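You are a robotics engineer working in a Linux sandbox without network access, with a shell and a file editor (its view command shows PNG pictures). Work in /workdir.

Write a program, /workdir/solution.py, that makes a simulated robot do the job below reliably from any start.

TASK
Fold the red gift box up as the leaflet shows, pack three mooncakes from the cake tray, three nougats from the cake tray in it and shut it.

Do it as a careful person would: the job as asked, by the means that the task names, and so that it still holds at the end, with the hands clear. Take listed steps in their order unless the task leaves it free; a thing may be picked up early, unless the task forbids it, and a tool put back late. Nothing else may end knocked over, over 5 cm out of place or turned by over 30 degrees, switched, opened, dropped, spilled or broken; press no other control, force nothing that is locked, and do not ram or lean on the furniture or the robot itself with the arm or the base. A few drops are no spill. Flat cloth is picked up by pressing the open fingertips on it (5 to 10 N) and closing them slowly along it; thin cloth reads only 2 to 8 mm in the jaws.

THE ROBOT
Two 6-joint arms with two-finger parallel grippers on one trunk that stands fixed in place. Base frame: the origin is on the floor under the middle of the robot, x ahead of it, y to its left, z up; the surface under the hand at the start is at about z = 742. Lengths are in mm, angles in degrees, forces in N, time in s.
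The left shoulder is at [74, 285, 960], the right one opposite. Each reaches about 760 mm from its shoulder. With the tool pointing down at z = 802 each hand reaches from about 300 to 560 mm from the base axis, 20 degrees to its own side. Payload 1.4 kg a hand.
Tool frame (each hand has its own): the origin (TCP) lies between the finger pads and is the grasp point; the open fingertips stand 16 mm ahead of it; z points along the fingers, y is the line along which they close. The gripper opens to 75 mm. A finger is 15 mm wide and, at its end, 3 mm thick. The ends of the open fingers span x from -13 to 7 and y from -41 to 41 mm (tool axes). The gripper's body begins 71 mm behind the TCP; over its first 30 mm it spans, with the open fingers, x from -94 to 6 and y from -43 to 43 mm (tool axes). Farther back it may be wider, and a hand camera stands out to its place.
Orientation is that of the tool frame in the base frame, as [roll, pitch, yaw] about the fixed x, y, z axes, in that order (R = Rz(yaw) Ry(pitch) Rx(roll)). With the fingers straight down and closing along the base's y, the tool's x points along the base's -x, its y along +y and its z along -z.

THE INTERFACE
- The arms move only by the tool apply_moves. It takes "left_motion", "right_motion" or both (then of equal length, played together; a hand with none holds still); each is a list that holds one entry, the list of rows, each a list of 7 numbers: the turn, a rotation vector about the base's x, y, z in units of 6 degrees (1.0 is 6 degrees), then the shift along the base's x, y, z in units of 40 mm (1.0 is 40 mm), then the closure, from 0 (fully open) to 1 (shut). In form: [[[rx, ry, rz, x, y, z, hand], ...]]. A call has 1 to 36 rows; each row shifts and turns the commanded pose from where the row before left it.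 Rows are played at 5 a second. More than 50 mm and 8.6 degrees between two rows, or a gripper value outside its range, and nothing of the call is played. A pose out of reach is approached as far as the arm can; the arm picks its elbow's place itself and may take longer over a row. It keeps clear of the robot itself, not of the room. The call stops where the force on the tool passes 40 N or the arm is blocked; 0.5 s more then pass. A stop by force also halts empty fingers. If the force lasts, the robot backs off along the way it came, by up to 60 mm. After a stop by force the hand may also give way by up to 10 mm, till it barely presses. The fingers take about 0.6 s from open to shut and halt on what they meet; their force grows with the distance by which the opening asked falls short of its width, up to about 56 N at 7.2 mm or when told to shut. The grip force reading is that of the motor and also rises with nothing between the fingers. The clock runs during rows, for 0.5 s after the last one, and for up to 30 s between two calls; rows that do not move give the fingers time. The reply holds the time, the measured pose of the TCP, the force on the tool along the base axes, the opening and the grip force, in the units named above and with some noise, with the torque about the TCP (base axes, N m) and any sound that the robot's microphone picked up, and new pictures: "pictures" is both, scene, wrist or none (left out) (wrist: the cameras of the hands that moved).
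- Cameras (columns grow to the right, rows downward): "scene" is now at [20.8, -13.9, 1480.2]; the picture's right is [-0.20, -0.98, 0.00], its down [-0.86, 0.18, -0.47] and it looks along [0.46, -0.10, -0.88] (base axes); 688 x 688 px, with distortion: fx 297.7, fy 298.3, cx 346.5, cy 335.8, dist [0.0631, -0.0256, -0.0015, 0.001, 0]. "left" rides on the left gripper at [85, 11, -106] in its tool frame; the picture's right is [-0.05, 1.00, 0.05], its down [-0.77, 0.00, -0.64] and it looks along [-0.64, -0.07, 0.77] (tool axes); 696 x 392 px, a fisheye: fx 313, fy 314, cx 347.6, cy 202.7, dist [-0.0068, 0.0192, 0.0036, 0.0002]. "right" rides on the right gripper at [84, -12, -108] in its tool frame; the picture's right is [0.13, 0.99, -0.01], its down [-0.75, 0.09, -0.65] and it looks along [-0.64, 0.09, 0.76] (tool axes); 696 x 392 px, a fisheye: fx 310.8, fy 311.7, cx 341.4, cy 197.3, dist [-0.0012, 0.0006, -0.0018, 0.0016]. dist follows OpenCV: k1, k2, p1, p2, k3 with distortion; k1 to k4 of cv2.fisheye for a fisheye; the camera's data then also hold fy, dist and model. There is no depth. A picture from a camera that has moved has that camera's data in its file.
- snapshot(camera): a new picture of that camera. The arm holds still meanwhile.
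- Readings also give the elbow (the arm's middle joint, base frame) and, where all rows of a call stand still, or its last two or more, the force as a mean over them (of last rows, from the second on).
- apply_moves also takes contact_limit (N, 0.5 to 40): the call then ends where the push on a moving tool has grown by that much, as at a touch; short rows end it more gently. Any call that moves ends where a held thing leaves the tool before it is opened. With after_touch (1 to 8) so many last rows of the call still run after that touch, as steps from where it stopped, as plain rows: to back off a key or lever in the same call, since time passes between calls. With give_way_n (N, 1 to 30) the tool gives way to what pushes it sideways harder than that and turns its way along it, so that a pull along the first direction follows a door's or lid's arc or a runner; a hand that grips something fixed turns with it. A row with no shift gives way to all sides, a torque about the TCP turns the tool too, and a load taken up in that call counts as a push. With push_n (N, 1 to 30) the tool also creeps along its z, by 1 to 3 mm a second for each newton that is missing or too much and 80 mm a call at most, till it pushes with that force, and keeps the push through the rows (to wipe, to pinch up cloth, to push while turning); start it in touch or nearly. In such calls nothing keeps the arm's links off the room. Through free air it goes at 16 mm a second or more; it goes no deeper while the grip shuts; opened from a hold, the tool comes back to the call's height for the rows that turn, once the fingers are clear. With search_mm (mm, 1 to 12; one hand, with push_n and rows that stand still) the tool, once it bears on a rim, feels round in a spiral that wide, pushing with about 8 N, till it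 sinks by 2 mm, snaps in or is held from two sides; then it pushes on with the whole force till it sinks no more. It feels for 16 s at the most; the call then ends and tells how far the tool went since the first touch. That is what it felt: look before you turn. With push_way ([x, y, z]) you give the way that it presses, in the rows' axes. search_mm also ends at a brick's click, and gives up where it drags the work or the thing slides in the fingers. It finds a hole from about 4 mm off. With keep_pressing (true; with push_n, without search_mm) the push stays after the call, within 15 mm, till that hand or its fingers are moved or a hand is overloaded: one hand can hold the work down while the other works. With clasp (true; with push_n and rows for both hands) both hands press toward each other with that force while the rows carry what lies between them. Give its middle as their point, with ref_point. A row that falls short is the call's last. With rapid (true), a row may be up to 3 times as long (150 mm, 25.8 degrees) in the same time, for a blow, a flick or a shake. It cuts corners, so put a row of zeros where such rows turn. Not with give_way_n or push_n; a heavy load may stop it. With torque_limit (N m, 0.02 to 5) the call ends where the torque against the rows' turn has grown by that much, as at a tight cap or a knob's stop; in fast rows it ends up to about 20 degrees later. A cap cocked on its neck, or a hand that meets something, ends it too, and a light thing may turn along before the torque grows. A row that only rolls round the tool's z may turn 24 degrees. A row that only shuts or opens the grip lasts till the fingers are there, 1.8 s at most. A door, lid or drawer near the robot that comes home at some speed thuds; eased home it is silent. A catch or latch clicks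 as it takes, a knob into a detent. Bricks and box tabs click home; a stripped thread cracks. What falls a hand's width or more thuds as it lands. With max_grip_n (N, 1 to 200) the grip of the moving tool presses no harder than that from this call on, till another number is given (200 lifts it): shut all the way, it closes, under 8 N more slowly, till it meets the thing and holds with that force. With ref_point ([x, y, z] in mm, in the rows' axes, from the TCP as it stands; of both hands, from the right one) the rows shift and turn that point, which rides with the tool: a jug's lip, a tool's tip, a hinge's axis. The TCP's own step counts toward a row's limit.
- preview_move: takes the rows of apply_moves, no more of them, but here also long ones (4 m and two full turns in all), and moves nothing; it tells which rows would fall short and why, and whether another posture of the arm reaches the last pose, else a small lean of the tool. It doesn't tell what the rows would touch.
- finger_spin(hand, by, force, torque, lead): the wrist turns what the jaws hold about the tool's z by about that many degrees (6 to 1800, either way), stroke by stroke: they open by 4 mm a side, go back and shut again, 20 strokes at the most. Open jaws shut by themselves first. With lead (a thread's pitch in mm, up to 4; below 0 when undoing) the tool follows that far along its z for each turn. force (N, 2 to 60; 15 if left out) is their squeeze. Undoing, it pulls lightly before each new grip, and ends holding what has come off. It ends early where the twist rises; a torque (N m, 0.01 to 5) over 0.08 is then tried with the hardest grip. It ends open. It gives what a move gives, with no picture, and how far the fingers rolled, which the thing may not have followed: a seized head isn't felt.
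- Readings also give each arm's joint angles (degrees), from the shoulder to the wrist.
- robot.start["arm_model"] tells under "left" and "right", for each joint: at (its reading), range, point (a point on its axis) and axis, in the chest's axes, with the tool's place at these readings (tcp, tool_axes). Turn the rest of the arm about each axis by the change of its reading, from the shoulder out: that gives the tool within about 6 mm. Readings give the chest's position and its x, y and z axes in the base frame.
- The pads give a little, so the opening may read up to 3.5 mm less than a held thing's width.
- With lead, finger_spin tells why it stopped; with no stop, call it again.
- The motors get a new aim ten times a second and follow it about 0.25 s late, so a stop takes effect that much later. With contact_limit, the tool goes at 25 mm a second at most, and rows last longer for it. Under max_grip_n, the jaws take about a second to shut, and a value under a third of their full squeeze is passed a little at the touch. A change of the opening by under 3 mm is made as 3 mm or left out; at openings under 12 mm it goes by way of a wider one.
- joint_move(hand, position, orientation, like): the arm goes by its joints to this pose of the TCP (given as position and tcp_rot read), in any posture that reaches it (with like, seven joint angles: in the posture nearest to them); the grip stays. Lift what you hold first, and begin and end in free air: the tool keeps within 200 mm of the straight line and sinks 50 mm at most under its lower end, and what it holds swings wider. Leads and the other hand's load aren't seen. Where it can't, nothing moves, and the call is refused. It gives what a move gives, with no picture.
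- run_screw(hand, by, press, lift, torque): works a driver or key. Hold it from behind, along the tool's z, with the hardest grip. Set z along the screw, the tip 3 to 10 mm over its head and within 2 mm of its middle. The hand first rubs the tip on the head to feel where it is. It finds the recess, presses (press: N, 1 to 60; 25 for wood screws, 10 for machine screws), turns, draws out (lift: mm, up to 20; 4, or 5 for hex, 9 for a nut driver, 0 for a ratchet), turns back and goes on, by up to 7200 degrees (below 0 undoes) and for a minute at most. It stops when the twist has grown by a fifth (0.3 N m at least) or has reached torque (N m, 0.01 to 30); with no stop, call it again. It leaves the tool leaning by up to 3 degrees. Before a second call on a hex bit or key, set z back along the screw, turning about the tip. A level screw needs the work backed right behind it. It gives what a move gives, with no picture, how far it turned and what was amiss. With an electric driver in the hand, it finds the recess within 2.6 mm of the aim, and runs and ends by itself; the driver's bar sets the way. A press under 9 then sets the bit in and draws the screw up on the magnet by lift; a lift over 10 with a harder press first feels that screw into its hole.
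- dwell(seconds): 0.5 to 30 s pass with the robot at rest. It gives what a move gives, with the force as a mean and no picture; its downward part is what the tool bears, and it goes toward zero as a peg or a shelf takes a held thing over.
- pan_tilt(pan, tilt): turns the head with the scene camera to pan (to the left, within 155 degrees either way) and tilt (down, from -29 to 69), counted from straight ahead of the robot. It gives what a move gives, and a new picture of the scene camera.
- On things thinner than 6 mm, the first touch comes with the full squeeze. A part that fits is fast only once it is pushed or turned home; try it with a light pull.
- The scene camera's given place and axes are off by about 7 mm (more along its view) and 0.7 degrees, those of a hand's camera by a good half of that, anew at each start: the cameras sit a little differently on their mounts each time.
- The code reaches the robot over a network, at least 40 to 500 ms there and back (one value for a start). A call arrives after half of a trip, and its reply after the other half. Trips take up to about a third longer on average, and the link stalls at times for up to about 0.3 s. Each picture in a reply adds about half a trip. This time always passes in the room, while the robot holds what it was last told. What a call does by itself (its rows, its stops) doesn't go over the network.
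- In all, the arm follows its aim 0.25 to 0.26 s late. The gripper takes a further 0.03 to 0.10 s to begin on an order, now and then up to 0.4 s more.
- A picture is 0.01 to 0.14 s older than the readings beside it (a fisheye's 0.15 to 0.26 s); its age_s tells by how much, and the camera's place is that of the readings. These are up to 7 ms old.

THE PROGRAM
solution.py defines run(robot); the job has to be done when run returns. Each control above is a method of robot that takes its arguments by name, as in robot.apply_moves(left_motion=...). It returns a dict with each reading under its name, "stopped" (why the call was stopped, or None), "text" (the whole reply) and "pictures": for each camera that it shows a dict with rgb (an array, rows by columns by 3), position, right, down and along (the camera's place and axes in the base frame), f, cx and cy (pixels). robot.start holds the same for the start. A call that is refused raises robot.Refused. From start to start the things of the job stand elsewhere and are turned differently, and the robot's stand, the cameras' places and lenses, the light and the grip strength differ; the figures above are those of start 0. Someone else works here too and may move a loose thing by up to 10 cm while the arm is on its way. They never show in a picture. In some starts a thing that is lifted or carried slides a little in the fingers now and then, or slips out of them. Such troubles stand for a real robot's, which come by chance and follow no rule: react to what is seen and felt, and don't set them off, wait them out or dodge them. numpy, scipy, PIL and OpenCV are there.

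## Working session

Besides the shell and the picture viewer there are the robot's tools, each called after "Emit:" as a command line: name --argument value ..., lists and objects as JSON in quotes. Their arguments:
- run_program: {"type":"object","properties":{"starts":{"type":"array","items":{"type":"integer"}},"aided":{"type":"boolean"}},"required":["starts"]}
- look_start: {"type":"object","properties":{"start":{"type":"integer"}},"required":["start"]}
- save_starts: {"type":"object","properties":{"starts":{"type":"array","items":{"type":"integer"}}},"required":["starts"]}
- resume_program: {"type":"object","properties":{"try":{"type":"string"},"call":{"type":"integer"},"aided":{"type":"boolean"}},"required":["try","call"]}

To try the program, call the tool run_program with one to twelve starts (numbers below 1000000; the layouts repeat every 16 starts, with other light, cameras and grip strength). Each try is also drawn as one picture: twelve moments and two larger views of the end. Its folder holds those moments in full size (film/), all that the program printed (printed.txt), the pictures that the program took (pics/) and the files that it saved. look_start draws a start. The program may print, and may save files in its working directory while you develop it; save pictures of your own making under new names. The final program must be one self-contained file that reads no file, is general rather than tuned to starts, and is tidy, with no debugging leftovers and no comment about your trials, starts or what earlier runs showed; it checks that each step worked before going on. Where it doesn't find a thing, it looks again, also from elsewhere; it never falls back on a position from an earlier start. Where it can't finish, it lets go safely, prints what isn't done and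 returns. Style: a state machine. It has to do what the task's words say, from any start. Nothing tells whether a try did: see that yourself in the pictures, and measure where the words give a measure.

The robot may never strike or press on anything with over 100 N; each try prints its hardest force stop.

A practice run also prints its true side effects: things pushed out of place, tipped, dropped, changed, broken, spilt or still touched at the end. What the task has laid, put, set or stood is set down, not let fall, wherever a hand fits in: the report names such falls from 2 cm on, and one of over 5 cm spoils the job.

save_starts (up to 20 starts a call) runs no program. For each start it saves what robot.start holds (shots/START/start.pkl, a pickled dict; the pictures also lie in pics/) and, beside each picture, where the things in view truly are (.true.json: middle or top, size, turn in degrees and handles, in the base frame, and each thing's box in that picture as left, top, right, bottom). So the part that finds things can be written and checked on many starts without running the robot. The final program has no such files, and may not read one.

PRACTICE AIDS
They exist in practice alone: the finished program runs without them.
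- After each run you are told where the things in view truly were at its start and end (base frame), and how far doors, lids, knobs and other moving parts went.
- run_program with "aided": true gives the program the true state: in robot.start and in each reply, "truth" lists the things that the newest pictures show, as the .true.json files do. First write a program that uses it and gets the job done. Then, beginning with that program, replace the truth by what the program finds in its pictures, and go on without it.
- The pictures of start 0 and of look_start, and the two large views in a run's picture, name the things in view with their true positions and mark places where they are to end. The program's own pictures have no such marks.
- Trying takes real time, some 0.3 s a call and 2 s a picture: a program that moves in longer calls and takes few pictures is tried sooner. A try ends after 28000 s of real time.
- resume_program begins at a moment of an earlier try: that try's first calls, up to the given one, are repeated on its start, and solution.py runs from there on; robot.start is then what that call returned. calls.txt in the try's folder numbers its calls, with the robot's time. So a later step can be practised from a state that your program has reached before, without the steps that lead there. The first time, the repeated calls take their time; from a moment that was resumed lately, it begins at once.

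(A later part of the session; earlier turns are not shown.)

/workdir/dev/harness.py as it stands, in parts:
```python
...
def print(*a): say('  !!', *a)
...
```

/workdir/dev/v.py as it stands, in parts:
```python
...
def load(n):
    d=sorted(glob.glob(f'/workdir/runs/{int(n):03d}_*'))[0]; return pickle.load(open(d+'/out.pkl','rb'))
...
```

```bash
cd /workdir && cat src/a_geometry.py
```

```text
"""Fold a flat gift box as its leaflet shows, pack the cakes in it and shut it.

Lengths are in mm, angles in degrees and forces in N. Poses are 4 x 4 matrices;
the pose of a hand is that of the point midway between its fingertips.
Most of the geometry also takes stacks of poses, points or angles.
"""
import re
from collections import Counter, namedtuple
from contextlib import suppress
from functools import partial, reduce
from itertools import product

import cv2
import numpy as np
from scipy.optimize import least_squares
from scipy.spatial.distance import cdist
from scipy.spatial.transform import Rotation


class Trouble(Exception):
    """A step did not go as planned."""


# ---------------------------------------------------------------- geometry

X, Y, Z = np.eye(3)
NOTHING = np.zeros((0, 4))


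def dot(vectors, others):
    return (vectors * others).sum(-1)


def length(vectors):
    return np.linalg.norm(vectors, axis=-1)


def scaled(factors, vectors):
    return np.asarray(factors, float)[..., None] * vectors


def unit(vectors):
    return scaled(1 / np.maximum(length(vectors), 1e-9), vectors)


def heading(degrees):
    return scaled(np.cos(np.radians(degrees)), X) + scaled(np.sin(np.radians(degrees)), Y)


def bearing(vectors):
    return np.degrees(np.arctan2(vectors[..., 1], vectors[..., 0]))


def wrapped(degrees, period=360):
    return (degrees + period / 2) % period - period / 2


def turn(axis, degrees):
    vectors = scaled(degrees, axis)
    return Rotation.from_rotvec(vectors.reshape(-1, 3), degrees=True).as_matrix().reshape(*vectors.shape, 3)


def frame(rotation=np.eye(3), origin=(0, 0, 0)):
    pose = np.tile(np.eye(4), (*np.broadcast_shapes(rotation.shape[:-2], np.shape(origin)[:-1]), 1, 1))
    pose[..., :3, :3], pose[..., :3, 3] = rotation, origin
    return pose


def about(point, axis, degrees):
    return frame(turn(axis, degrees), point) @ frame(origin=-point)


def shifted(pose, shift):
    return frame(origin=shift) @ pose


def apply(pose, points):
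    origin = pose[..., None, :3, 3] if np.ndim(points) > 1 else pose[..., :3, 3]
    return np.asarray(points, float) @ np.swapaxes(pose[..., :3, :3], -1, -2) + origin


def between(start, end):
    """The turn (a rotation vector) and the shift from one pose to another."""
    rotation = Rotation.from_matrix(end[:3, :3] @ start[:3, :3].T)
    return rotation.as_rotvec(degrees=True), end[:3, 3] - start[:3, 3]


def blend(start, end, shares):
    """The poses at these shares of the way from one pose to another."""
    spin, shift = between(start, end)
    return frame(turn(spin, shares) @ start[:3, :3], start[:3, 3] + scaled(shares, shift))


def balls_at(points, radius):
    return np.concatenate([points, np.broadcast_to(radius, points.shape[:-1])[..., None]], -1)


def gap(balls, others):
    """The room between two sets of balls (x, y, z, radius)."""
    distances = cdist(balls[..., :3].reshape(-1, 3), others[:, :3]) - others[:, 3]
    return (distances.min(1, initial=999).reshape(balls.shape[:-1]) - balls[..., 3]).min(-1)


def climb(score, start, spread, count=400, rounds=9):
    """The numbers near `start` that score best, and their score: the best of each round seed the next."""
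    random, spread = np.random.default_rng(0), np.asarray(spread, float)
    trials = start + spread * random.uniform(-1, 1, (3 * count, len(start)))
    for number in range(rounds):
        scores = score(trials)
        best = trials[np.argsort(-scores)[:count // 16]]
        steps = spread * 0.25 * 0.65 ** number * random.normal(size=(count, len(start)))
        trials = np.r_[best, np.clip(random.choice(best, count) + steps, start - spread, start + spread)]
    return best[0], scores.max()


# ---------------------------------------------------------------- the arms

HANDS = {"left": 1, "right": -1}
FOOT = {hand: np.array([60.0, 300 * side, 960]) for hand, side in HANDS.items()}
DECK_FRONT, DECK_TOP = 150, 895
TIP = frame(origin=(2, 0, 16))
OPEN = 75.0
JOINT_RANGE = np.array([[-148, 173], [-88, 118], [14, 175], [-88, 88], [2, 178], [-118, 118]])
JOINT_STIFFNESS = np.array([310, 310, 310, 9.4, 9.4, 9.4]) * 1000 * np.pi / 180  # N mm per degree


def other(hand):
    return "right" if hand == "left" else "left"


def attitude(yaw, pitch=0, roll=0):
    """Fingers down with the camera trailing behind `yaw`; pitch points them ahead, roll to the left."""
    return turn(Z, yaw) @ turn(Y, -pitch) @ turn(X, roll) @ np.diag([-1.0, 1, -1])


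def azimuth(hand, point):
    return bearing(point - FOOT[hand])


def hand_balls(pose, opening):
    """Balls that cover the fingers from their tips on (8), then the hand and its camera (8)."""
    jaw = np.array([(0, 2, -8), (-10, 2, -28), (-22, 6, -56), (-66, 8, -74), (-12, 0, -95), (-76, 0, -95)])
    jaw = jaw + scaled(np.maximum(np.asarray(opening)[..., None] / 2, [0, 0, 0, 0, 40, 40]), Y)
    jaws = apply(pose, np.repeat(jaw, 2, -2) * np.tile([(1, 1, 1), (1, -1, 1)], (6, 1)))
    body = apply(pose, [(-46, 0, -120), (-46, 0, -150), (25, 0, -135), (85, 0, -128)])
    return balls_at(np.concatenate([jaws, body], -2), [*np.repeat([8, 14, 22, 22, 24, 24], 2), 33, 33, 16, 26])


class Posture:
    """The joints of an arm that put its fingertips at a pose."""

    def __init__(self, hand, pose):
        side, foot, back, fingers = HANDS[hand], FOOT[hand], pose[..., :3, 0], pose[..., :3, 2]
        wrist = apply(pose, (-46, 0, -182.5))
        aim = azimuth(hand, wrist)
        out, across = heading(aim), heading(aim + 90)
        link = unit(fingers - scaled(dot(fingers, across), across))
        shoulder, knuckle = foot + 20 * out, wrist - 74 * link
        span = knuckle - shoulder
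        stretch = (dot(span, span) - 264 ** 2 - 252.2 ** 2) / (2 * 264 * 252.2)
        bend = np.arccos(np.clip(stretch, -1, 1))
        lift = np.arctan2(dot(span, out), span @ Z) - np.arctan2(252.2 * np.sin(bend), 264 + 252.2 * np.cos(bend))
        elbow = shoulder + 264 * (scaled(np.sin(lift), out) + scaled(np.cos(lift), Z))
        slope = np.arctan2(dot(link, out), link @ Z) % (2 * np.pi)
        swing = np.cross(across, link)
        spin = np.arctan2(dot(np.cross(swing, back), fingers), dot(swing, back))
        lift, bend, slope, lean, spin = np.degrees([lift, bend, slope, np.arcsin(dot(fingers, across)), spin])
        self.angles = np.stack([-side * aim, lift, bend + 13.8, slope - lift - bend - 13.8,
                                90 + side * lean, -side * spin], -1)
        self.margin = np.minimum(self.angles - JOINT_RANGE[:, 0], JOINT_RANGE[:, 1] - self.angles).min(-1)
        self.pose = pose
        self.points = np.array([foot + 0 * wrist, shoulder, elbow, knuckle, wrist, wrist])
        self.axes = np.array([Z + 0 * wrist, across, across, across, swing, fingers])

    def displacement(self, offsets):
        """The motion of the hand when each joint turns by its offset."""
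        return reduce(np.matmul, about(self.points, self.axes, offsets))

    def torques(self, point, force):
        return dot(np.cross(point - self.points, force), self.axes)

    def led(self, force):
        """The pose to ask of the soft joints so that the fingertips push with a force."""
        return self.displacement((self.torques(self.pose[..., :3, 3], force).T / JOINT_STIFFNESS).T) @ self.pose

    def weight(self):
        """The torque of the arm's own weight on each joint, in N m."""
        hand = self.torques(apply(self.pose, (-35, 0, -110)), -10 * Z)
        wrist = self.torques(self.points[3], -10 * Z) * [1, 1, 1, 0, 0, 0]
        elbow = self.torques(self.points[2], -12 * Z) * [1, 1, 0, 0, 0, 0]
        return (hand + wrist + elbow) / 1000

    def balls(self, opening):
        """Balls that cover the hand, the wrist, the forearm and the upper arm."""
        shoulder, elbow, knuckle, wrist = self.points[1:5]
        arm = np.stack([wrist - 66 * self.axes[4], wrist, (wrist + knuckle) / 2,
                        *np.linspace(knuckle, elbow + 40 * Z, 7), *np.linspace(elbow, shoulder, 7)[:5]], -2)
        radii = [39, 40, 46, 48, 42, 40, 44, 57, 66, 62] + [55] * 5
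        return np.concatenate([hand_balls(self.pose, opening), balls_at(arm, radii)], -2)


def deck_gap(balls):
    """The room between an arm and the deck on which the arms stand."""
    beyond = np.maximum(balls[..., [0, 2]] - (DECK_FRONT, DECK_TOP), 0)
    return (length(beyond) - balls[..., 3]).min(-1)


# ---------------------------------------------------------------- the box

# The flat blank in the box frame: the origin is in the middle of the floor, x points to the
# right side and y to the lid. The first two corners of an outline are the ends of its crease.
CARD = 3.0
Panel = namedtuple("Panel", "parent corners hinge outward")


def make_panels():
    outlines = {
        "floor": (None, [(-101.5, -86.5), (101.5, -86.5), (101.5, 86.7), (-101.5, 86.7)]),
        "front wall": ("floor", [(-103, -86.5), (103, -86.5), (103, -139.6), (-103, -139.6)]),
        "wall top": ("front wall", [(-100, -139.6), (100, -139.6), (100, -146.4), (-100, -146.4)]),
        "inner wall": ("wall top", [(-99, -146.4), (99, -146.4), (96.5, -196), (-96.5, -196)]),
        "back wall": ("floor", [(-103, 86.7), (103, 86.7), (103, 140), (-103, 140)]),
        "lid": ("back wall", [(-97, 140), (97, 140), (97, 303), (-97, 303)]),
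        "lid flap": ("lid", [(-90, 303), (90, 303), (80, 347), (-80, 347)]),
    }
    ear = np.array([(104, 83.3), (152.5, 83.3), (152.5, 122.5), (142.5, 142.5), (104, 142.5)])
    wall = np.array([(101.5, -84), (101.5, 84), (154.5, 84), (154.5, -84)])
    wing = np.array([(97, 295.5), (97, 146.5), (112, 155), (126, 171), (141, 196), (141, 279)])
    for side, sign in (("left", -1), ("right", 1)):
        outlines[side + " side"] = ("floor", wall * (sign, 1))
        outlines[side + " front ear"] = (side + " side", ear * (sign, -1))
        outlines[side + " back ear"] = (side + " side", ear * (sign, 1))
        outlines[side + " lid wing"] = ("lid", wing * (sign, 1))
    panels = {}
    for name, (parent, outline) in outlines.items():
        corners = np.c_[outline, np.zeros(len(outline))]
        hinge = corners[:2].mean(0)
        normal = unit(np.cross(corners[1] - corners[0], Z))
        panels[name] = Panel(parent, corners, hinge, normal * np.sign(normal @ (corners[2] - hinge)))
    return panels


PANELS = make_panels()
FOLDS = list(PANELS)[1:]


def panel_poses(box, angles):
    """For each panel, the pose that takes the flat blank to where that panel is."""
    poses = {"floor": box}
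    for name in FOLDS:
        parent, _, hinge, outward = PANELS[name]
        poses[name] = poses[parent] @ about(hinge, np.cross(outward, Z), angles[name])
    return poses


def carried_by(fold, name):
    return name is not None and (name == fold or carried_by(fold, PANELS[name].parent))


def borders(corners):
    """The start, the end and the outward normal of each border of a convex outline."""
    ends = np.roll(corners, -1, 0)
    normals = unit(np.cross(ends - corners, Z))
    return corners, ends, normals * np.sign(normals[0] @ (corners[0] - corners.mean(0)))


def make_marks():
    """Points along all borders: their panel, place and outward normal, and whether the card is cut there."""
    marks = []
    for index, (name, panel) in enumerate(PANELS.items()):
        creases = [other.hinge for key, other in PANELS.items() if name in (key, other.parent)]
        for start, end, normal in zip(*borders(panel.corners)):
            cut = all(abs((hinge - start) @ normal) > 1 for hinge in creases)
            for share in np.linspace(0, 1, int(length(end - start) / 5) + 2)[1:-1]:
                marks.append((index, start + share * (end - start), normal, cut))
    return [np.array(column) for column in zip(*marks)]


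MARK_PANEL, MARK_PLACE, MARK_NORMAL, MARK_CUT = make_marks()
BORDERS = [borders(panel.corners) for panel in PANELS.values()]
CARRIES = np.array([[carried_by(fold, name) for fold in FOLDS] for name in PANELS])


def make_patches():
    """For each panel, points all over it."""
    rims = [MARK_PLACE[MARK_PANEL == index] for index in range(len(PANELS))]
    return [np.concatenate([rim.mean(0) + share * (rim[::step] - rim.mean(0)) for share, step in ((1, 3), (0.65, 9), (0.3, 20))])
            for rim in rims]


PATCHES = make_patches()


def card_balls(poses):
    return balls_at(np.concatenate(list(map(apply, poses.values(), PATCHES))), CARD)


def standing(angles):
    """Small balls, in the box frame, all over those panels that stand up from the table."""
    balls = card_balls(panel_poses(np.eye(4), angles))
    return balls[balls[:, 2] > 10]


class Crease:
    """A crease in the box frame, with the ways in which its panel points and moves at each angle."""

    AJAR = 44  # bent this far, it no longer springs back flat

    def __init__(self, angles, name):
        panel = PANELS[name]
        pose = panel_poses(np.eye(4), angles)[panel.parent]
        self.name, self.middle = name, apply(pose, panel.hinge)
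        self.flat, self.normal = pose[:3, :3] @ panel.outward, pose[:3, 2]
        self.axis = np.cross(self.flat, self.normal)
        self.span = length(panel.corners[1] - panel.corners[0])
        depths = (panel.corners - panel.hinge) @ panel.outward
        self.depth = depths.max()
        self.thrust = 3.8 * self.span / self.depth  # on the cut edge, for friction to lift it
        rim = (apply(pose, panel.corners[depths > self.depth - 1]) - self.middle) @ self.axis
        self.places = np.linspace(rim.min() + 18, rim.max() - 18, 5)  # along the cut edge opposite

    def radial(self, angle):
        return turn(self.axis, angle) @ self.flat

    def onward(self, angle):
        return self.radial(angle + 90)

    def edge(self, angle):
        return self.middle + self.depth * self.radial(angle)

    def push(self, angle, radius):
        """The force that bends the crease this far."""
        return self.onward(angle) * 0.014 * self.span * (11 + angle - 0.6 * max(angle - 35, 0)) / radius

    def state(self, angle):
        return {self.name: angle}


def front(wall, knee):
    """The creases of the front; the two on either side of the wall top make its knee."""
    top = max(0.55 * min(knee, 60), knee - 120)
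    return {"front wall": wall, "wall top": top, "inner wall": knee - top}


class Front(Crease):
    """The three creases of the front as one: its angle is their sum, shared as they yield to a push at the edge."""

    AJAR = 68

    def __init__(self, angles):
        super().__init__(angles, "front wall")
        self.depth, self.thrust, self.places = 49.6, 11, (-22, 0, 22)  # between the tabs

    @staticmethod
    def wall(angle):
        return np.interp(angle, (0, 38, 56, 78, 140, 152), (0, 2, 12, 30, 90, 92))

    def edge(self, angle, wall=None):
        wall = self.wall(angle) if wall is None else wall
        return self.middle + (53.1, 6.8, self.depth) @ self.radial(np.linspace(wall, angle, 3))

    def push(self, angle, radius):
        return self.onward(angle) * min(30 + 2 * angle, 110) / radius

    def state(self, angle):
        return front(self.wall(angle), angle - self.wall(angle))
```

```bash
cd /workdir && sed -n '/^class Belief/,$p' src/b_sight.py; grep -n "def " src/b_sight.py | head -40; cat dev/harness.py
```

```text
class Belief:
    """A Kalman filter over the box's pose and creases and over the errors of arms and cameras."""

    SPREAD = {
        "box": [30, 30, 10, 5],
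        "folds": [0.2] * len(FOLDS),
        "scene": [5, 5, 9, 0.7, 0.7, 0.7],
        **{hand: [1.0, 1.0, 1.0, 2.5, 2.5, 2.5] for hand in HANDS},
        **{hand + " sag": [0.01, 0.1, 0.1, 0.7, 0.7, 0.01] for hand in HANDS},
        **{hand + " camera": [0.4, 0.4, 0.4, 0.4, 0.4, 0.4] for hand in HANDS},
    }
    PLAY = np.array([0.15, 0.1, 0.1, 0.4, 0.4, 0.4])

    def __init__(self):
        ends = np.cumsum([len(spread) for spread in self.SPREAD.values()])
        self.slot = {key: np.arange(end - len(self.SPREAD[key]), end) for key, end in zip(self.SPREAD, ends)}
        self.mean = np.zeros(ends[-1])
        self.mean[2] = TABLE_HEIGHT
        self.covariance = np.diag(np.concatenate(list(self.SPREAD.values())) ** 2.0)
        self.mount, self.play = {}, dict.fromkeys(("scene", *HANDS), 0)

    @property
    def box(self):
        *origin, yaw = self.mean[self.slot["box"]]
        return frame(turn(Z, yaw), origin)

    @property
    def angles(self):
        return dict(zip(FOLDS, self.mean[self.slot["folds"]]))

    def poses(self, angles=()):
        return panel_poses(self.box, {**self.angles, **dict(angles)})

    def expect_box(self, pose, spread):
        slot = self.slot["box"][[0, 1, 3]]
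        self.mean[slot] = *pose[:2, 3], bearing(pose[:, 0])
        self.covariance[slot, slot] += (spread * np.array([1, 1, 0.4])) ** 2

    def expect_fold(self, name, angle, spread=6):
        index = self.slot["folds"][FOLDS.index(name)]
        self.mean[index] = angle
        self.covariance[index, :] = self.covariance[:, index] = 0
        self.covariance[index, index] = spread ** 2

    def loosen(self, spread):
        """Allow for the box having shifted and its bent creases having crept."""
        slot = self.slot["folds"]
        self.covariance[slot, slot] += (spread * np.where(self.mean[slot] > 15, 0.4, 0.1)) ** 2
        self.expect_box(self.box, spread)

    def arm_error(self, hand, posture):
        """The motion from where a hand is read to where it is."""
        sag = self.mean[self.slot[hand + " sag"]] * posture.weight()
        return posture.displacement(self.mean[self.slot[hand]] + sag + self.play[hand])

    def find_mount(self, view):
        """Find how a hand camera sits from its open fingertips; tell whether they were seen."""
        hand = view.postures[view.camera].pose
        tips, roots = np.array([[(2, y, -1.8) for y in (-38.7, 38.7)], [(-3, y, -30) for y in (-41, 41)]])
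        seen = [view.fingertip(*apply(hand, pair)) for pair in zip(tips, roots)]
        fit = least_squares(lambda shift: (view.project(apply(hand, tips - shift)) - seen).ravel(), np.zeros(3))
        if length(fit.x) < 20 and abs(fit.fun).max() < 1.5:
            self.mount[view.camera] = fit.x
        return view.camera in self.mount

    def place(self, view):
        """Put a view's camera where it is believed to be."""
        if view.camera == "scene":
            error, anchor = self.mean[self.slot["scene"]], view.given
            view.anchor = view.pose = anchor @ frame(turn(error[3:], 1), error[:3])
        else:
            error, posture = self.mean[self.slot[view.camera + " camera"]], view.postures[view.camera]
            view.anchor = self.arm_error(view.camera, posture) @ posture.pose
            mount = frame(turn(error[3:], 1), error[:3] + self.mount[view.camera])
            view.pose = view.anchor @ mount @ np.linalg.inv(posture.pose) @ view.given
        return view

    def find_folds(self, views, states):
        """Set creases to that of the states at which the box's outline and edges fit the pictures best."""
        moving = [name for name in PANELS if any(carried_by(fold, name) for fold in states[0])]
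        marks = np.isin(MARK_PANEL, [list(PANELS).index(name) for name in moving])
        trials = [self.poses(state) for state in states]
        scores = np.array([-3.0 * sum(abs(state[name] - self.angles[name]) for name in state) for state in states])
        for view in map(self.place, views):
            votes = view.card * (1 - cv2.dilate(view.cover(trials[0], set(PANELS) - set(moving)), disc(2)))
            votes /= view.scale(apply(trials[0][moving[0]], PANELS[moving[0]].hinge)) ** 2
            for number, poses in enumerate(trials):
                scores[number] += (votes * view.cover(poses, moving)).sum() + 40 * view.stripes(poses, marks)
        for name, angle in states[scores.argmax()].items():
            self.expect_fold(name, angle, 3)

    def sensitivity(self, view, poses, edges):
        """How far each edge moves in a picture with each number of the state, and with the joints' play."""
        panel, points, pixels, across = edges
        shift = ((view.project(points + 0.1 * np.eye(3)[:, None]) - pixels) * across).sum(2).T * 10

        def turning(centres, axes):
            return np.radians(np.cross(points, shift) @ axes.T + shift @ np.cross(centres, axes).T)

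        rows, play = np.zeros((len(points), len(self.mean))), np.zeros((len(points), 6))
        rows[:, self.slot["box"]] = np.c_[shift, turning(self.box[:3, 3], Z[None])]
        hinges = np.array([apply(poses[name], PANELS[name].hinge) for name in FOLDS])
        axes = np.array([poses[name][:3, :3] @ np.cross(PANELS[name].outward, Z) for name in FOLDS])
        rows[:, self.slot["folds"]] = turning(hinges, axes) * CARRIES[panel]
        camera = -np.c_[shift @ view.anchor[:3, :3], turning(view.anchor[:3, 3], view.anchor[:3, :3].T)]
        if view.camera == "scene":
            rows[:, self.slot["scene"]] = camera
        else:
            posture = view.postures[view.camera]
            play = -turning(posture.points, posture.axes)
            rows[:, self.slot[view.camera]] = play
            rows[:, self.slot[view.camera + " sag"]] = play * posture.weight()
            rows[:, self.slot[view.camera + " camera"]] = camera
        return rows, play

    def update(self, views):
        """Fit the model's edges to pictures, searching ever more narrowly; tell what share of them was found."""
        size = len(self.mean)
        prior = np.r_[self.mean, np.zeros(6 * len(views))]
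        spread = np.diag(np.r_[np.zeros(size), np.tile(self.PLAY ** 2, len(views))])
        spread[:size, :size] = self.covariance
        state, stiffness = prior.copy(), np.linalg.inv(spread)
        for width in (2.5, 1.8, 1.2, 0.8, 0.5, 0.3, 0.15, 0, 0):
            poses = self.poses()
            information, pull, matches = stiffness.copy(), stiffness @ (prior - state), [False]
            for number, view in enumerate(views):
                own = slice(size + 6 * number, size + 6 * number + 6)
                self.play[view.camera] = state[own]
                edges = self.place(view).edges(poses)
                _, points, pixels, across = edges
                if len(points) < 10:
                    continue
                scale = view.scale(points)
                rows = np.zeros((len(pixels), len(state)))
                rows[:, :size], rows[:, own] = self.sensitivity(view, poses, edges)
                reach = np.clip(width * np.sqrt(((rows @ spread) * rows).sum(1)), 2 + scale, 60)
                shares = np.linspace(-1, 1, 81)
                steps = view.steps(pixels, across, reach[:, None] * shares)
                best = (steps / (1 + shares ** 2)).argmax(1)
                found = (steps.max(1) > 0.05) & (abs(shares[best]) < 1)
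                miss = reach * shares[best]
                weight = found / (1 + (3 * shares[best]) ** 2) / (4 + 4 * scale ** 2 + reach ** 2 / 4)
                information += (rows.T * weight) @ rows
                pull += rows.T @ (weight * miss)
                matches += list(found)
            state += np.linalg.solve(information, pull)
            self.mean = state[:size].copy()
        self.covariance = np.linalg.inv(information)[:size, :size]
        return np.mean(matches)


7:def table_grid(height, step):
12:def disc(radius):
16:def sample(image, pixels):
27:    def __init__(self, camera, picture, postures):
56:    def project(self, points):
73:    def hide(self, points):
78:    def scale(self, points):
81:    def fingertip(self, tip, root):
91:    def find_card(self, angles, box, turns):
98:        def pose(trials):
101:        def score(poses):
110:    def cover(self, poses, names):
118:    def marks(self, poses, chosen=slice(None)):
138:    def edges(self, poses):
149:    def stripes(self, poses, chosen):
159:    def steps(self, pixels, across, offsets):
180:    def __init__(self):
189:    def box(self):
194:    def angles(self):
197:    def poses(self, angles=()):
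200:    def expect_box(self, pose, spread):
205:    def expect_fold(self, name, angle, spread=6):
211:    def loosen(self, spread):
217:    def arm_error(self, hand, posture):
222:    def find_mount(self, view):
232:    def place(self, view):
244:    def find_folds(self, views, states):
258:    def sensitivity(self, view, poses, edges):
263:        def turning(centres, axes):
282:    def update(self, views):

# ================= dev harness
import pickle, base64, traceback, zlib, time as _time, sys as _sys
np.set_printoptions(precision=1, suppress=True, linewidth=170)
LOG = open('log.txt', 'w')
def say(*a): _print(*a, file=LOG, flush=True)
_print = print
def print(*a): say('  !!', *a)
def ab(n): return {'lid': 'lid'}.get(n, ''.join(w[0] for w in n.split()))
def I(v): return '(' + ','.join('%.0f' % x for x in np.ravel(v)) + ')'
def PB(b): return I([*b[:2, 3], bearing(b[:, 0])])
class Spy:
    def __init__(s, r, n): s.r = r; s.n = n; s.start = r.start; s.Refused = r.Refused; s.log = []; s.T = {}; s.said = {}; s.job = None; s.last = r.start; s.truth(r.start)
    def truth(s, r):
        o = ''
        for t in r.get('truth') or []:
            n = t['name'].replace('red gift box ', ''); s.T[n] = t
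            v = round(t['now']) if 'now' in t else (*map(int, t['centre']), int(t['yaw']), t['tilt']) if n in ('red gift box', 'cake tray') else 0
            if v != s.said.get(n, 0): s.said[n] = v; o += ' %s=%s' % (ab(n), str(v).replace(' ', ''))
        return o
    def __getattr__(s, name):
        def call(**k):
            r = getattr(s.r, name)(**k); s.n += 1
            if name == 'preview_move': return r
            s.last = {**s.last, **r}
            o = ''
            f = lambda v: ' '.join('%.0f' % x for x in v)
            for h in HANDS:
                if h + '_motion' in k and s.job:
                    A = s.job.arms; A.reading = r
                    o += ' %s[%s] F(%s) w%.0f' % (h[0], ' '.join('%.1f' % x for x in apply(np.linalg.inv(s.job.belief.box), A.tip(h))), f(r[h + '_contact_force']), r[h + '_gripper_width'])
            for l in r['text'].split('\n'):
                if l and not l.startswith(('time_s', 'left_', 'right_', 'chest', 'head pan', 'left joints allow', 'right joints allow', 'taken', 'stops so far')): o += ' !' + l[:260]
            o += s.truth(r)
            if o: say('#%d' % s.n + o)
            pics = {c: dict(p, rgb=cv2.imencode('.jpg', np.asarray(p['rgb']), [1, 96, cv2.IMWRITE_JPEG_SAMPLING_FACTOR, cv2.IMWRITE_JPEG_SAMPLING_FACTOR_444])[1]) for c, p in (r.get('pictures') or {}).items()}
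            s.log.append(dict(n=s.n, name=name, args=k, r={**s.last, 'pictures': pics}, T=dict(s.T), B=pickle.dumps(s.job.belief.__dict__) if pics else None))
            return r
        return call
    def mark(s, tag):
        j = s.job
        say('== %s @%d t=%.0f cpu=%.0f' % (tag, s.n, s.last['time_s'], _time.process_time()))
        flat = lambda v: ('NT', type(v).__name__, tuple(v)) if hasattr(v, '_fields') else [flat(x) for x in v] if type(v) is list else v
        open('cp%d.pkl' % s.n, 'wb').write(pickle.dumps((s.n, j.belief.__dict__, j.arms.command, j.arms.opening, {k: flat(v) for k, v in j.__dict__.items() if k not in ('arms', 'belief', 'robot')})))
def unflat(v): return globals()[v[1]](*v[2]) if type(v) is tuple and len(v) == 3 and type(v[0]) is str and v[0] == 'NT' else [unflat(x) for x in v] if type(v) is list else v
def wrap(owner, name, after):
    f = owner[name] if type(owner) is dict else getattr(owner, name)
    def g(*a, **k):
        r = None
        try:
            r = f(*a, **k); return r
        finally: after(r, *a, **k)
    owner.__setitem__(name, g) if type(owner) is dict else setattr(owner, name, g)
AG = [0]; SAID = {}
def _upd(r, B, views): AG[0] = r or 0; SPY.log[-1].setdefault('fits', []).append((None, pickle.dumps(B.__dict__), [v.camera for v in views]))
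def _fit(tag):
    def f(r, j, *a, **k):
        A = j.belief.angles; T = SPY.T; b = T.get('red gift box')
        say('   %s %.2f' % (tag, AG[0]), *([PB(j.belief.box) + ('e' + I([*(j.belief.mean[:3] - b['centre']), wrapped(j.belief.mean[3] - b['yaw'])]) if b else '')] * (tag != 'gl')),
            *['%s=%.0f' % (ab(n), A[n]) + ('(%.0f)' % T[n]['now'] if n in T and abs(T[n]['now'] - A[n]) > 2 else '') for n in FOLDS
              if tag != 'gl' and (abs(A[n] - SAID.get(n, 0)) > 4 or (n in T and abs(T[n]['now'] - A[n]) > 8))])
        if tag != 'gl': SAID.update(A)
    return f
def _ch(c): return I([x for x in c if np.ndim(x) == 0 and not isinstance(x, Crease)]) if np.ndim(c[0]) == 0 else ''
def _lean(w): return '%.0f' % np.degrees(np.arccos(-w.goals[0].pose[2, 2].clip(-1, 1)))
def _tray(r, j, *a):
    t = SPY.T.get('cake tray')
    if j.tray: say('   tray', PB(j.tray.pose) + I(j.tray.size[:2]), '%.2f' % j.tray.match, 'e' + I(j.tray.pose[:2, 3] - t['centre'][:2]) if t else '', ''.join(sorted(c.kind[0] for c in j.cakes)))
def _cake(r, view, guess, spread, *a):
    if r and _sys._getframe(2).f_code.co_name != 'find_cakes':
        T = [t for t in SPY.last.get('truth') or [] if t['name'] == r.kind]; t = min(T, key=lambda t: length(r.foot - t['centre']), default=None)
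        say('   cake', r.kind[0], I(r.foot - guess.foot), '%.0f %.2f' % (r.size, r.match), 'e' + I([*(r.foot - t['centre'])[:2], wrapped(r.yaw - t['yaw'], 90)]) if t else '')
def instrument():
    wrap(Belief, 'update', _upd); wrap(Worker, 'survey', _fit('sv')); wrap(Worker, 'glance', _fit('gl')); wrap(Worker, 'calibrate', _fit('cal'))
    wrap(Worker, 'hover', lambda r, j, ways: say('   ways', *[h[0] + _ch(w.choice) + _lean(w) for h, w in ways.items()]))
    wrap(Worker, 'better_place', lambda r, j, works: r is None or say('   slide', PB(r)))
    wrap(Worker, 'see_tray', _tray); wrap(globals(), 'fit_cake', _cake)
def until(j, *ends):
    while j.state in STATES and j.state not in ends:
        n = SPY.n; s = j.state; j.step()
        if SPY.n > n: SPY.mark(s)
def main(j): until(j); say('END', j.state); j.finish()
def run(robot):
    global SPY
    st = pickle.loads(zlib.decompress(base64.b64decode(STATE))) if STATE else None
    SPY = Spy(robot, st[0] if st else 0); j = SPY.job = Job(SPY); instrument()
    if st: j.belief.__dict__.update(st[1]); j.arms.command, j.arms.opening = st[2:4]; j.__dict__.update({k: unflat(v) for k, v in st[4].items()})
    try: main(j)
    except Exception: say("EXC " + "".join(traceback.format_exc().splitlines(1)[-1:])[:300] + " ".join(f"{f.name}:{f.lineno}" for f in traceback.extract_tb(_sys.exc_info()[2])))
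    finally:
        SPY.mark('end'); pickle.dump(SPY.log, open('out2.pkl', 'wb'))
```

```bash
cd /workdir && cat dev/g.sh dev/c.sh dev/sub.py; for s in 2 6 3 7; do echo START $s; grep -n "^==" runs/096_start$s/log.txt | tail -8; done; tail -32 runs/096_start6/log.txt | cut -c1-200
```

```text
#!/bin/bash
# g.sh run start from to [width]
awk -v a=$3 -v b=$4 '/^#/{n=substr($1,2)+0} /^==/{match($0,/@[0-9]+/); n=substr($0,RSTART+1,RLENGTH-1)+0} n>=a&&n<=b' /workdir/runs/$(printf %03d $1)_start$2/log.txt | cut -c1-${5:-200}
#!/bin/bash
# c.sh run start from to [hand] : compact log of one hand
h=${5:-r}; o=$([ $h = r ] && echo l || echo r); [ $h = b ] && o=X
/workdir/dev/g.sh $1 $2 $3 $4 300 | sed -E "s/ $o\[[^]]*\] F\([^)]*\) w[0-9]+//; s/!stopped in row [0-9]+ \([a-z ]*\): the held thing left the tool; the commanded pose is now the measured one\.?/!HELD/; s/; the commanded pose is now the measured one//; s/(-?[0-9]+)\.[0-9]([] ])/\1\2/g; s/rgb=\(([-0-9]+,[-0-9]+),[0-9]+,([-0-9]+),0\)/B(\1,\2)/" | grep -v -E "^   gl|^#[0-9]+$"
def sub(f,a,b):
    f='/workdir/'+f; s=open(f).read(); assert s.count(a)==1,(f,a,s.count(a)); open(f,'w').write(s.replace(a,b))
START 2
809:== recover @853 t=1891 cpu=198
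816:== recover @862 t=1907 cpu=198
823:== recover @871 t=1923 cpu=199
829:== recover @880 t=1938 cpu=199
832:== clear box @883 t=1947 cpu=201
849:== return tray @899 t=1986 cpu=206
852:== return tray @901 t=1991 cpu=208
855:== end @902 t=1999 cpu=208
START 6
725:== take cake @786 t=2070 cpu=294
733:== place cake @792 t=2080 cpu=294
763:== shut lid @825 t=2143 cpu=298
773:== clear box @836 t=2176 cpu=300
776:== clear box @839 t=2186 cpu=302
795:== return tray @857 t=2225 cpu=307
798:== return tray @859 t=2231 cpu=309
801:== end @860 t=2239 cpu=309
START 3
874:== take cake @907 t=1930 cpu=249
882:== place cake @913 t=1942 cpu=250
913:== shut lid @947 t=2001 cpu=254
923:== clear box @958 t=2035 cpu=256
926:== clear box @961 t=2044 cpu=258
944:== return tray @978 t=2080 cpu=263
947:== return tray @980 t=2086 cpu=265
950:== end @981 t=2093 cpu=265
START 7
563:== place cake @596 t=1255 cpu=148
576:== take cake @609 t=1275 cpu=149
584:== place cake @615 t=1286 cpu=149
616:== shut lid @650 t=1344 cpu=153
619:== clear box @653 t=1354 cpu=155
637:== return tray @670 t=1388 cpu=160
640:== return tray @672 t=1392 cpu=162
643:== end @673 t=1399 cpu=162
#832 r[1.3 -26.2 21.2] F(2 2 -2) w71 rgb=(394,83,734,-12,0) iw=100 wt=79 lbe=87 bw=48 lid=53 lf=82
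#833 l[-116.5 140.4 160.2] F(-2 -0 -0) w75 r[-61.4 -173.6 158.6] F(-2 -2 -1) w74 rgb=(395,83,734,-12,0) lid=56
   sv 0.83 (389,95,-10)e(-6,12,3,2) wt=91(79) iw=90(100) bw=89(48) lid=91(56) llw=101(88)
== clear box @836 t=2176 cpu=300
#837 l[-347.1 472.0 263.5] F(0 -2 -2) w75 r[-129.7 -749.7 263.4] F(1 -1 1) w74
   tray (446,-321,85)(197,286) 0.74 e(5,11) 
== clear box @839 t=2186 cpu=302
#840 r[27.8 -412.0 149.7] F(-3 1 -0) w74
   tray (443,-329,85)(189,282) 0.86 e(2,3) 
#842 r[150.3 -496.8 93.4] F(-3 1 1) w74
   tray (460,-329,86)(189,243) 0.63 e(19,3) 
#844 r[165.8 -494.4 34.1] F(3 -2 -0) w56
#845 r[167.4 -493.8 7.5] F(-1 1 0) w35
#846 r[167.8 -494.2 3.0] F(2 -2 -0) w32
#847 r[168.4 -494.7 2.8] F(4 -2 -1) w32
#848 r[168.1 -494.7 1.3] F(0 0 0) w32
#849 r[168.3 -494.9 -0.1] F(-1 0 1) w32
#850 r[168.3 -494.9 -0.4] F(-2 0 4) w32
#851 r[168.2 -494.9 -0.7] F(-2 0 5) w32
#852 r[166.8 -492.4 1.6] F(4 0 1) w4 ct=(441,-337,739,-97,0)
#853 r[129.0 -323.9 2.7] F(3 -1 -2) w4 ct=(437,-168,739,-96,0) rbe=87
#854 r[129.7 -324.8 3.0] F(1 1 -1) w22 ct=(438,-167,739,-96,0)
#855 r[129.2 -324.6 22.5] F(-1 0 -2) w22
#856 r[20.7 -284.6 149.1] F(3 0 -0) w75
   tray (435,-161,86)(187,285) 0.88 e(-3,6) 
== return tray @857 t=2225 cpu=307
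#858 r[3.8 -294.4 148.2] F(2 0 -0) w75
   tray (435,-160,86)(191,284) 0.81 e(-3,7) 
== return tray @859 t=2231 cpu=309
END done
#860 l[-347.9 472.1 264.8] F(1 -1 0) w75 r[-129.6 -747.3 263.0] F(1 3 -1) w75
== end @860 t=2239 cpu=309
```

```bash
cd /workdir; cat dev/b.py
```

```text
# b.py exp [run call] : sources + harness + experiment -> solution.py ;  b.py final : sources only
import sys,glob,base64,zlib
s=''.join(open(f).read() for f in sorted(glob.glob('/workdir/src/*.py')))
if sys.argv[1]!='final':
    st=''
    if len(sys.argv)>2:
        r,_,k=sys.argv[2].partition('.'); d=sorted(glob.glob(f'/workdir/runs/{int(r):03d}_'+('start'+k if k else '*')))[0]; st=base64.b64encode(zlib.compress(open(f'{d}/cp{sys.argv[3]}.pkl','rb').read())).decode()
    s+=open('/workdir/dev/harness.py').read()+f'STATE={st!r}\n'+open(f'/workdir/dev/{sys.argv[1]}.py').read()
compile(s,'s','exec'); open('/workdir/solution.py','w').write(s)
```

```bash
cd /workdir && cat > tmp/ck.py <<'E'
import pickle,sys,numpy as np
for st in (2,6,3):
    L=pickle.load(open(f'/workdir/runs/096_start{st}/out2.pkl','rb'))
    print('start',st)
    out=[]
    for e in L:
        T=e['r'].get('truth') or []
        if not e['r']['pictures']: continue
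        b=[t for t in T if t['name']=='red gift box']
        if not b: continue
        b=b[0]; c,s=np.cos(np.radians(b['yaw'])),np.sin(np.radians(b['yaw']))
        ck=[]
        for t in T:
            if t['name'] in('mooncake','nougat'):
                d=np.array(t['centre'])-b['centre']; p=(c*d[0]+s*d[1],-s*d[0]+c*d[1])
                if abs(p[0])<110 and abs(p[1])<95: ck.append((t['name'][0],int(p[0]),int(p[1])))
        if len(ck)>=4: out.append((e['n'],[int(x) for x in b['centre'][:2]],sorted(ck)))
    last=None
    for o in out[-14:]:
        if o[1:]!=last: print(*o)
        last=o[1:]
E
python tmp/ck.py; dev/c.sh 96 3 947 958 r; dev/c.sh 96 6 825 833 r
```

```text
start 2
861 [441, 160] [('m', -66, 35), ('m', 1, 38), ('m', 55, 35), ('n', -46, -41), ('n', 0, -39), ('n', 46, -39)]
start 6
794 [378, 5] [('m', -51, 36), ('m', -2, 36), ('m', 43, 37), ('n', -48, -28), ('n', 1, -28), ('n', 51, -27)]
821 [377, 4] [('m', -50, 37), ('m', -1, 37), ('m', 43, 38), ('n', -47, -27), ('n', 2, -27), ('n', 52, -26)]
834 [395, 83] [('m', -53, 35), ('m', -2, 37), ('m', 45, 36), ('n', -48, -35), ('n', 1, -33), ('n', 53, -37)]
start 3
874 [439, -41] [('m', -54, 38), ('m', -1, 37), ('m', 53, 36), ('n', 46, -25)]
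890 [439, -41] [('m', -54, 38), ('m', -1, 37), ('m', 53, 36), ('n', 3, -25), ('n', 46, -25)]
894 [439, -41] [('m', -54, 38), ('m', -1, 37), ('m', 53, 36), ('n', 4, -25), ('n', 48, -25)]
909 [439, -41] [('m', -54, 38), ('m', -1, 37), ('m', 53, 36), ('n', -47, -24), ('n', 4, -25), ('n', 48, -25)]
913 [439, -41] [('m', -54, 38), ('m', -1, 37), ('m', 53, 36), ('n', -47, -26), ('n', 4, -25), ('n', 48, -25)]
943 [439, -41] [('m', -54, 38), ('m', -1, 37), ('m', 54, 35), ('n', -47, -26), ('n', 4, -25), ('n', 48, -26)]
#947 ls=90
   sv 0.98 (450,-33,-6)e(11,8,-1,1) wt=90(80) iw=90(99) bw=89 lid=90 lf=79(88) rfe=89(77) rbe=124(89)
== shut lid @947 t=2001 cpu=254
#948 r[-254 -617 260] F(-0 2 -1) w75
   tray (533,-355,-2)(202,273) 0.65 e(18,8) 
#951 r[-1 -105 70] F(-2 1 1) w72
   ways r(0,180,0)42
#953 r[0 -106 21] F(-0 -1 2) w72
#954 r[-0 73 19] F(-1 1 -0) w72 B(463,138,-7) lf=91 lid=88 bw=87 lbe=89
#955 r[-73 -168 156] F(-3 -2 -0) w75
   sv 0.98 (471,149,-6)e(8,11,-1,1) wt=90(80) iw=90(99) lf=79(91) rfe=89(77) rbe=124(89)
== clear box @958 t=2035 cpu=256
#825 rs=90
   sv 0.97 (375,14,-10)e(-2,10,3,2) wt=91(80) iw=90(99) bw=88 lid=91 lf=79(88) llw=101(88)
== shut lid @825 t=2143 cpu=298
#826 r[-130 -666 263] F(-0 1 0) w75
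   tray (446,-324,85)(196,287) 0.72 e(5,8) 
#829 r[-1 -107 70] F(1 0 1) w71
   ways r(0,80,0)42
#831 r[-0 -107 22] F(-3 -1 2) w71
#832 r[1 -26 21] F(2 2 -2) w71 B(394,83,-12) iw=100 wt=79 lbe=87 bw=48 lid=53 lf=82
#833 r[-61 -173 158] F(-2 -2 -1) w74 B(395,83,-12) lid=56
   sv 0.83 (389,95,-10)e(-6,12,3,2) wt=91(79) iw=90(100) bw=89(48) lid=91(56) llw=101(88)
```

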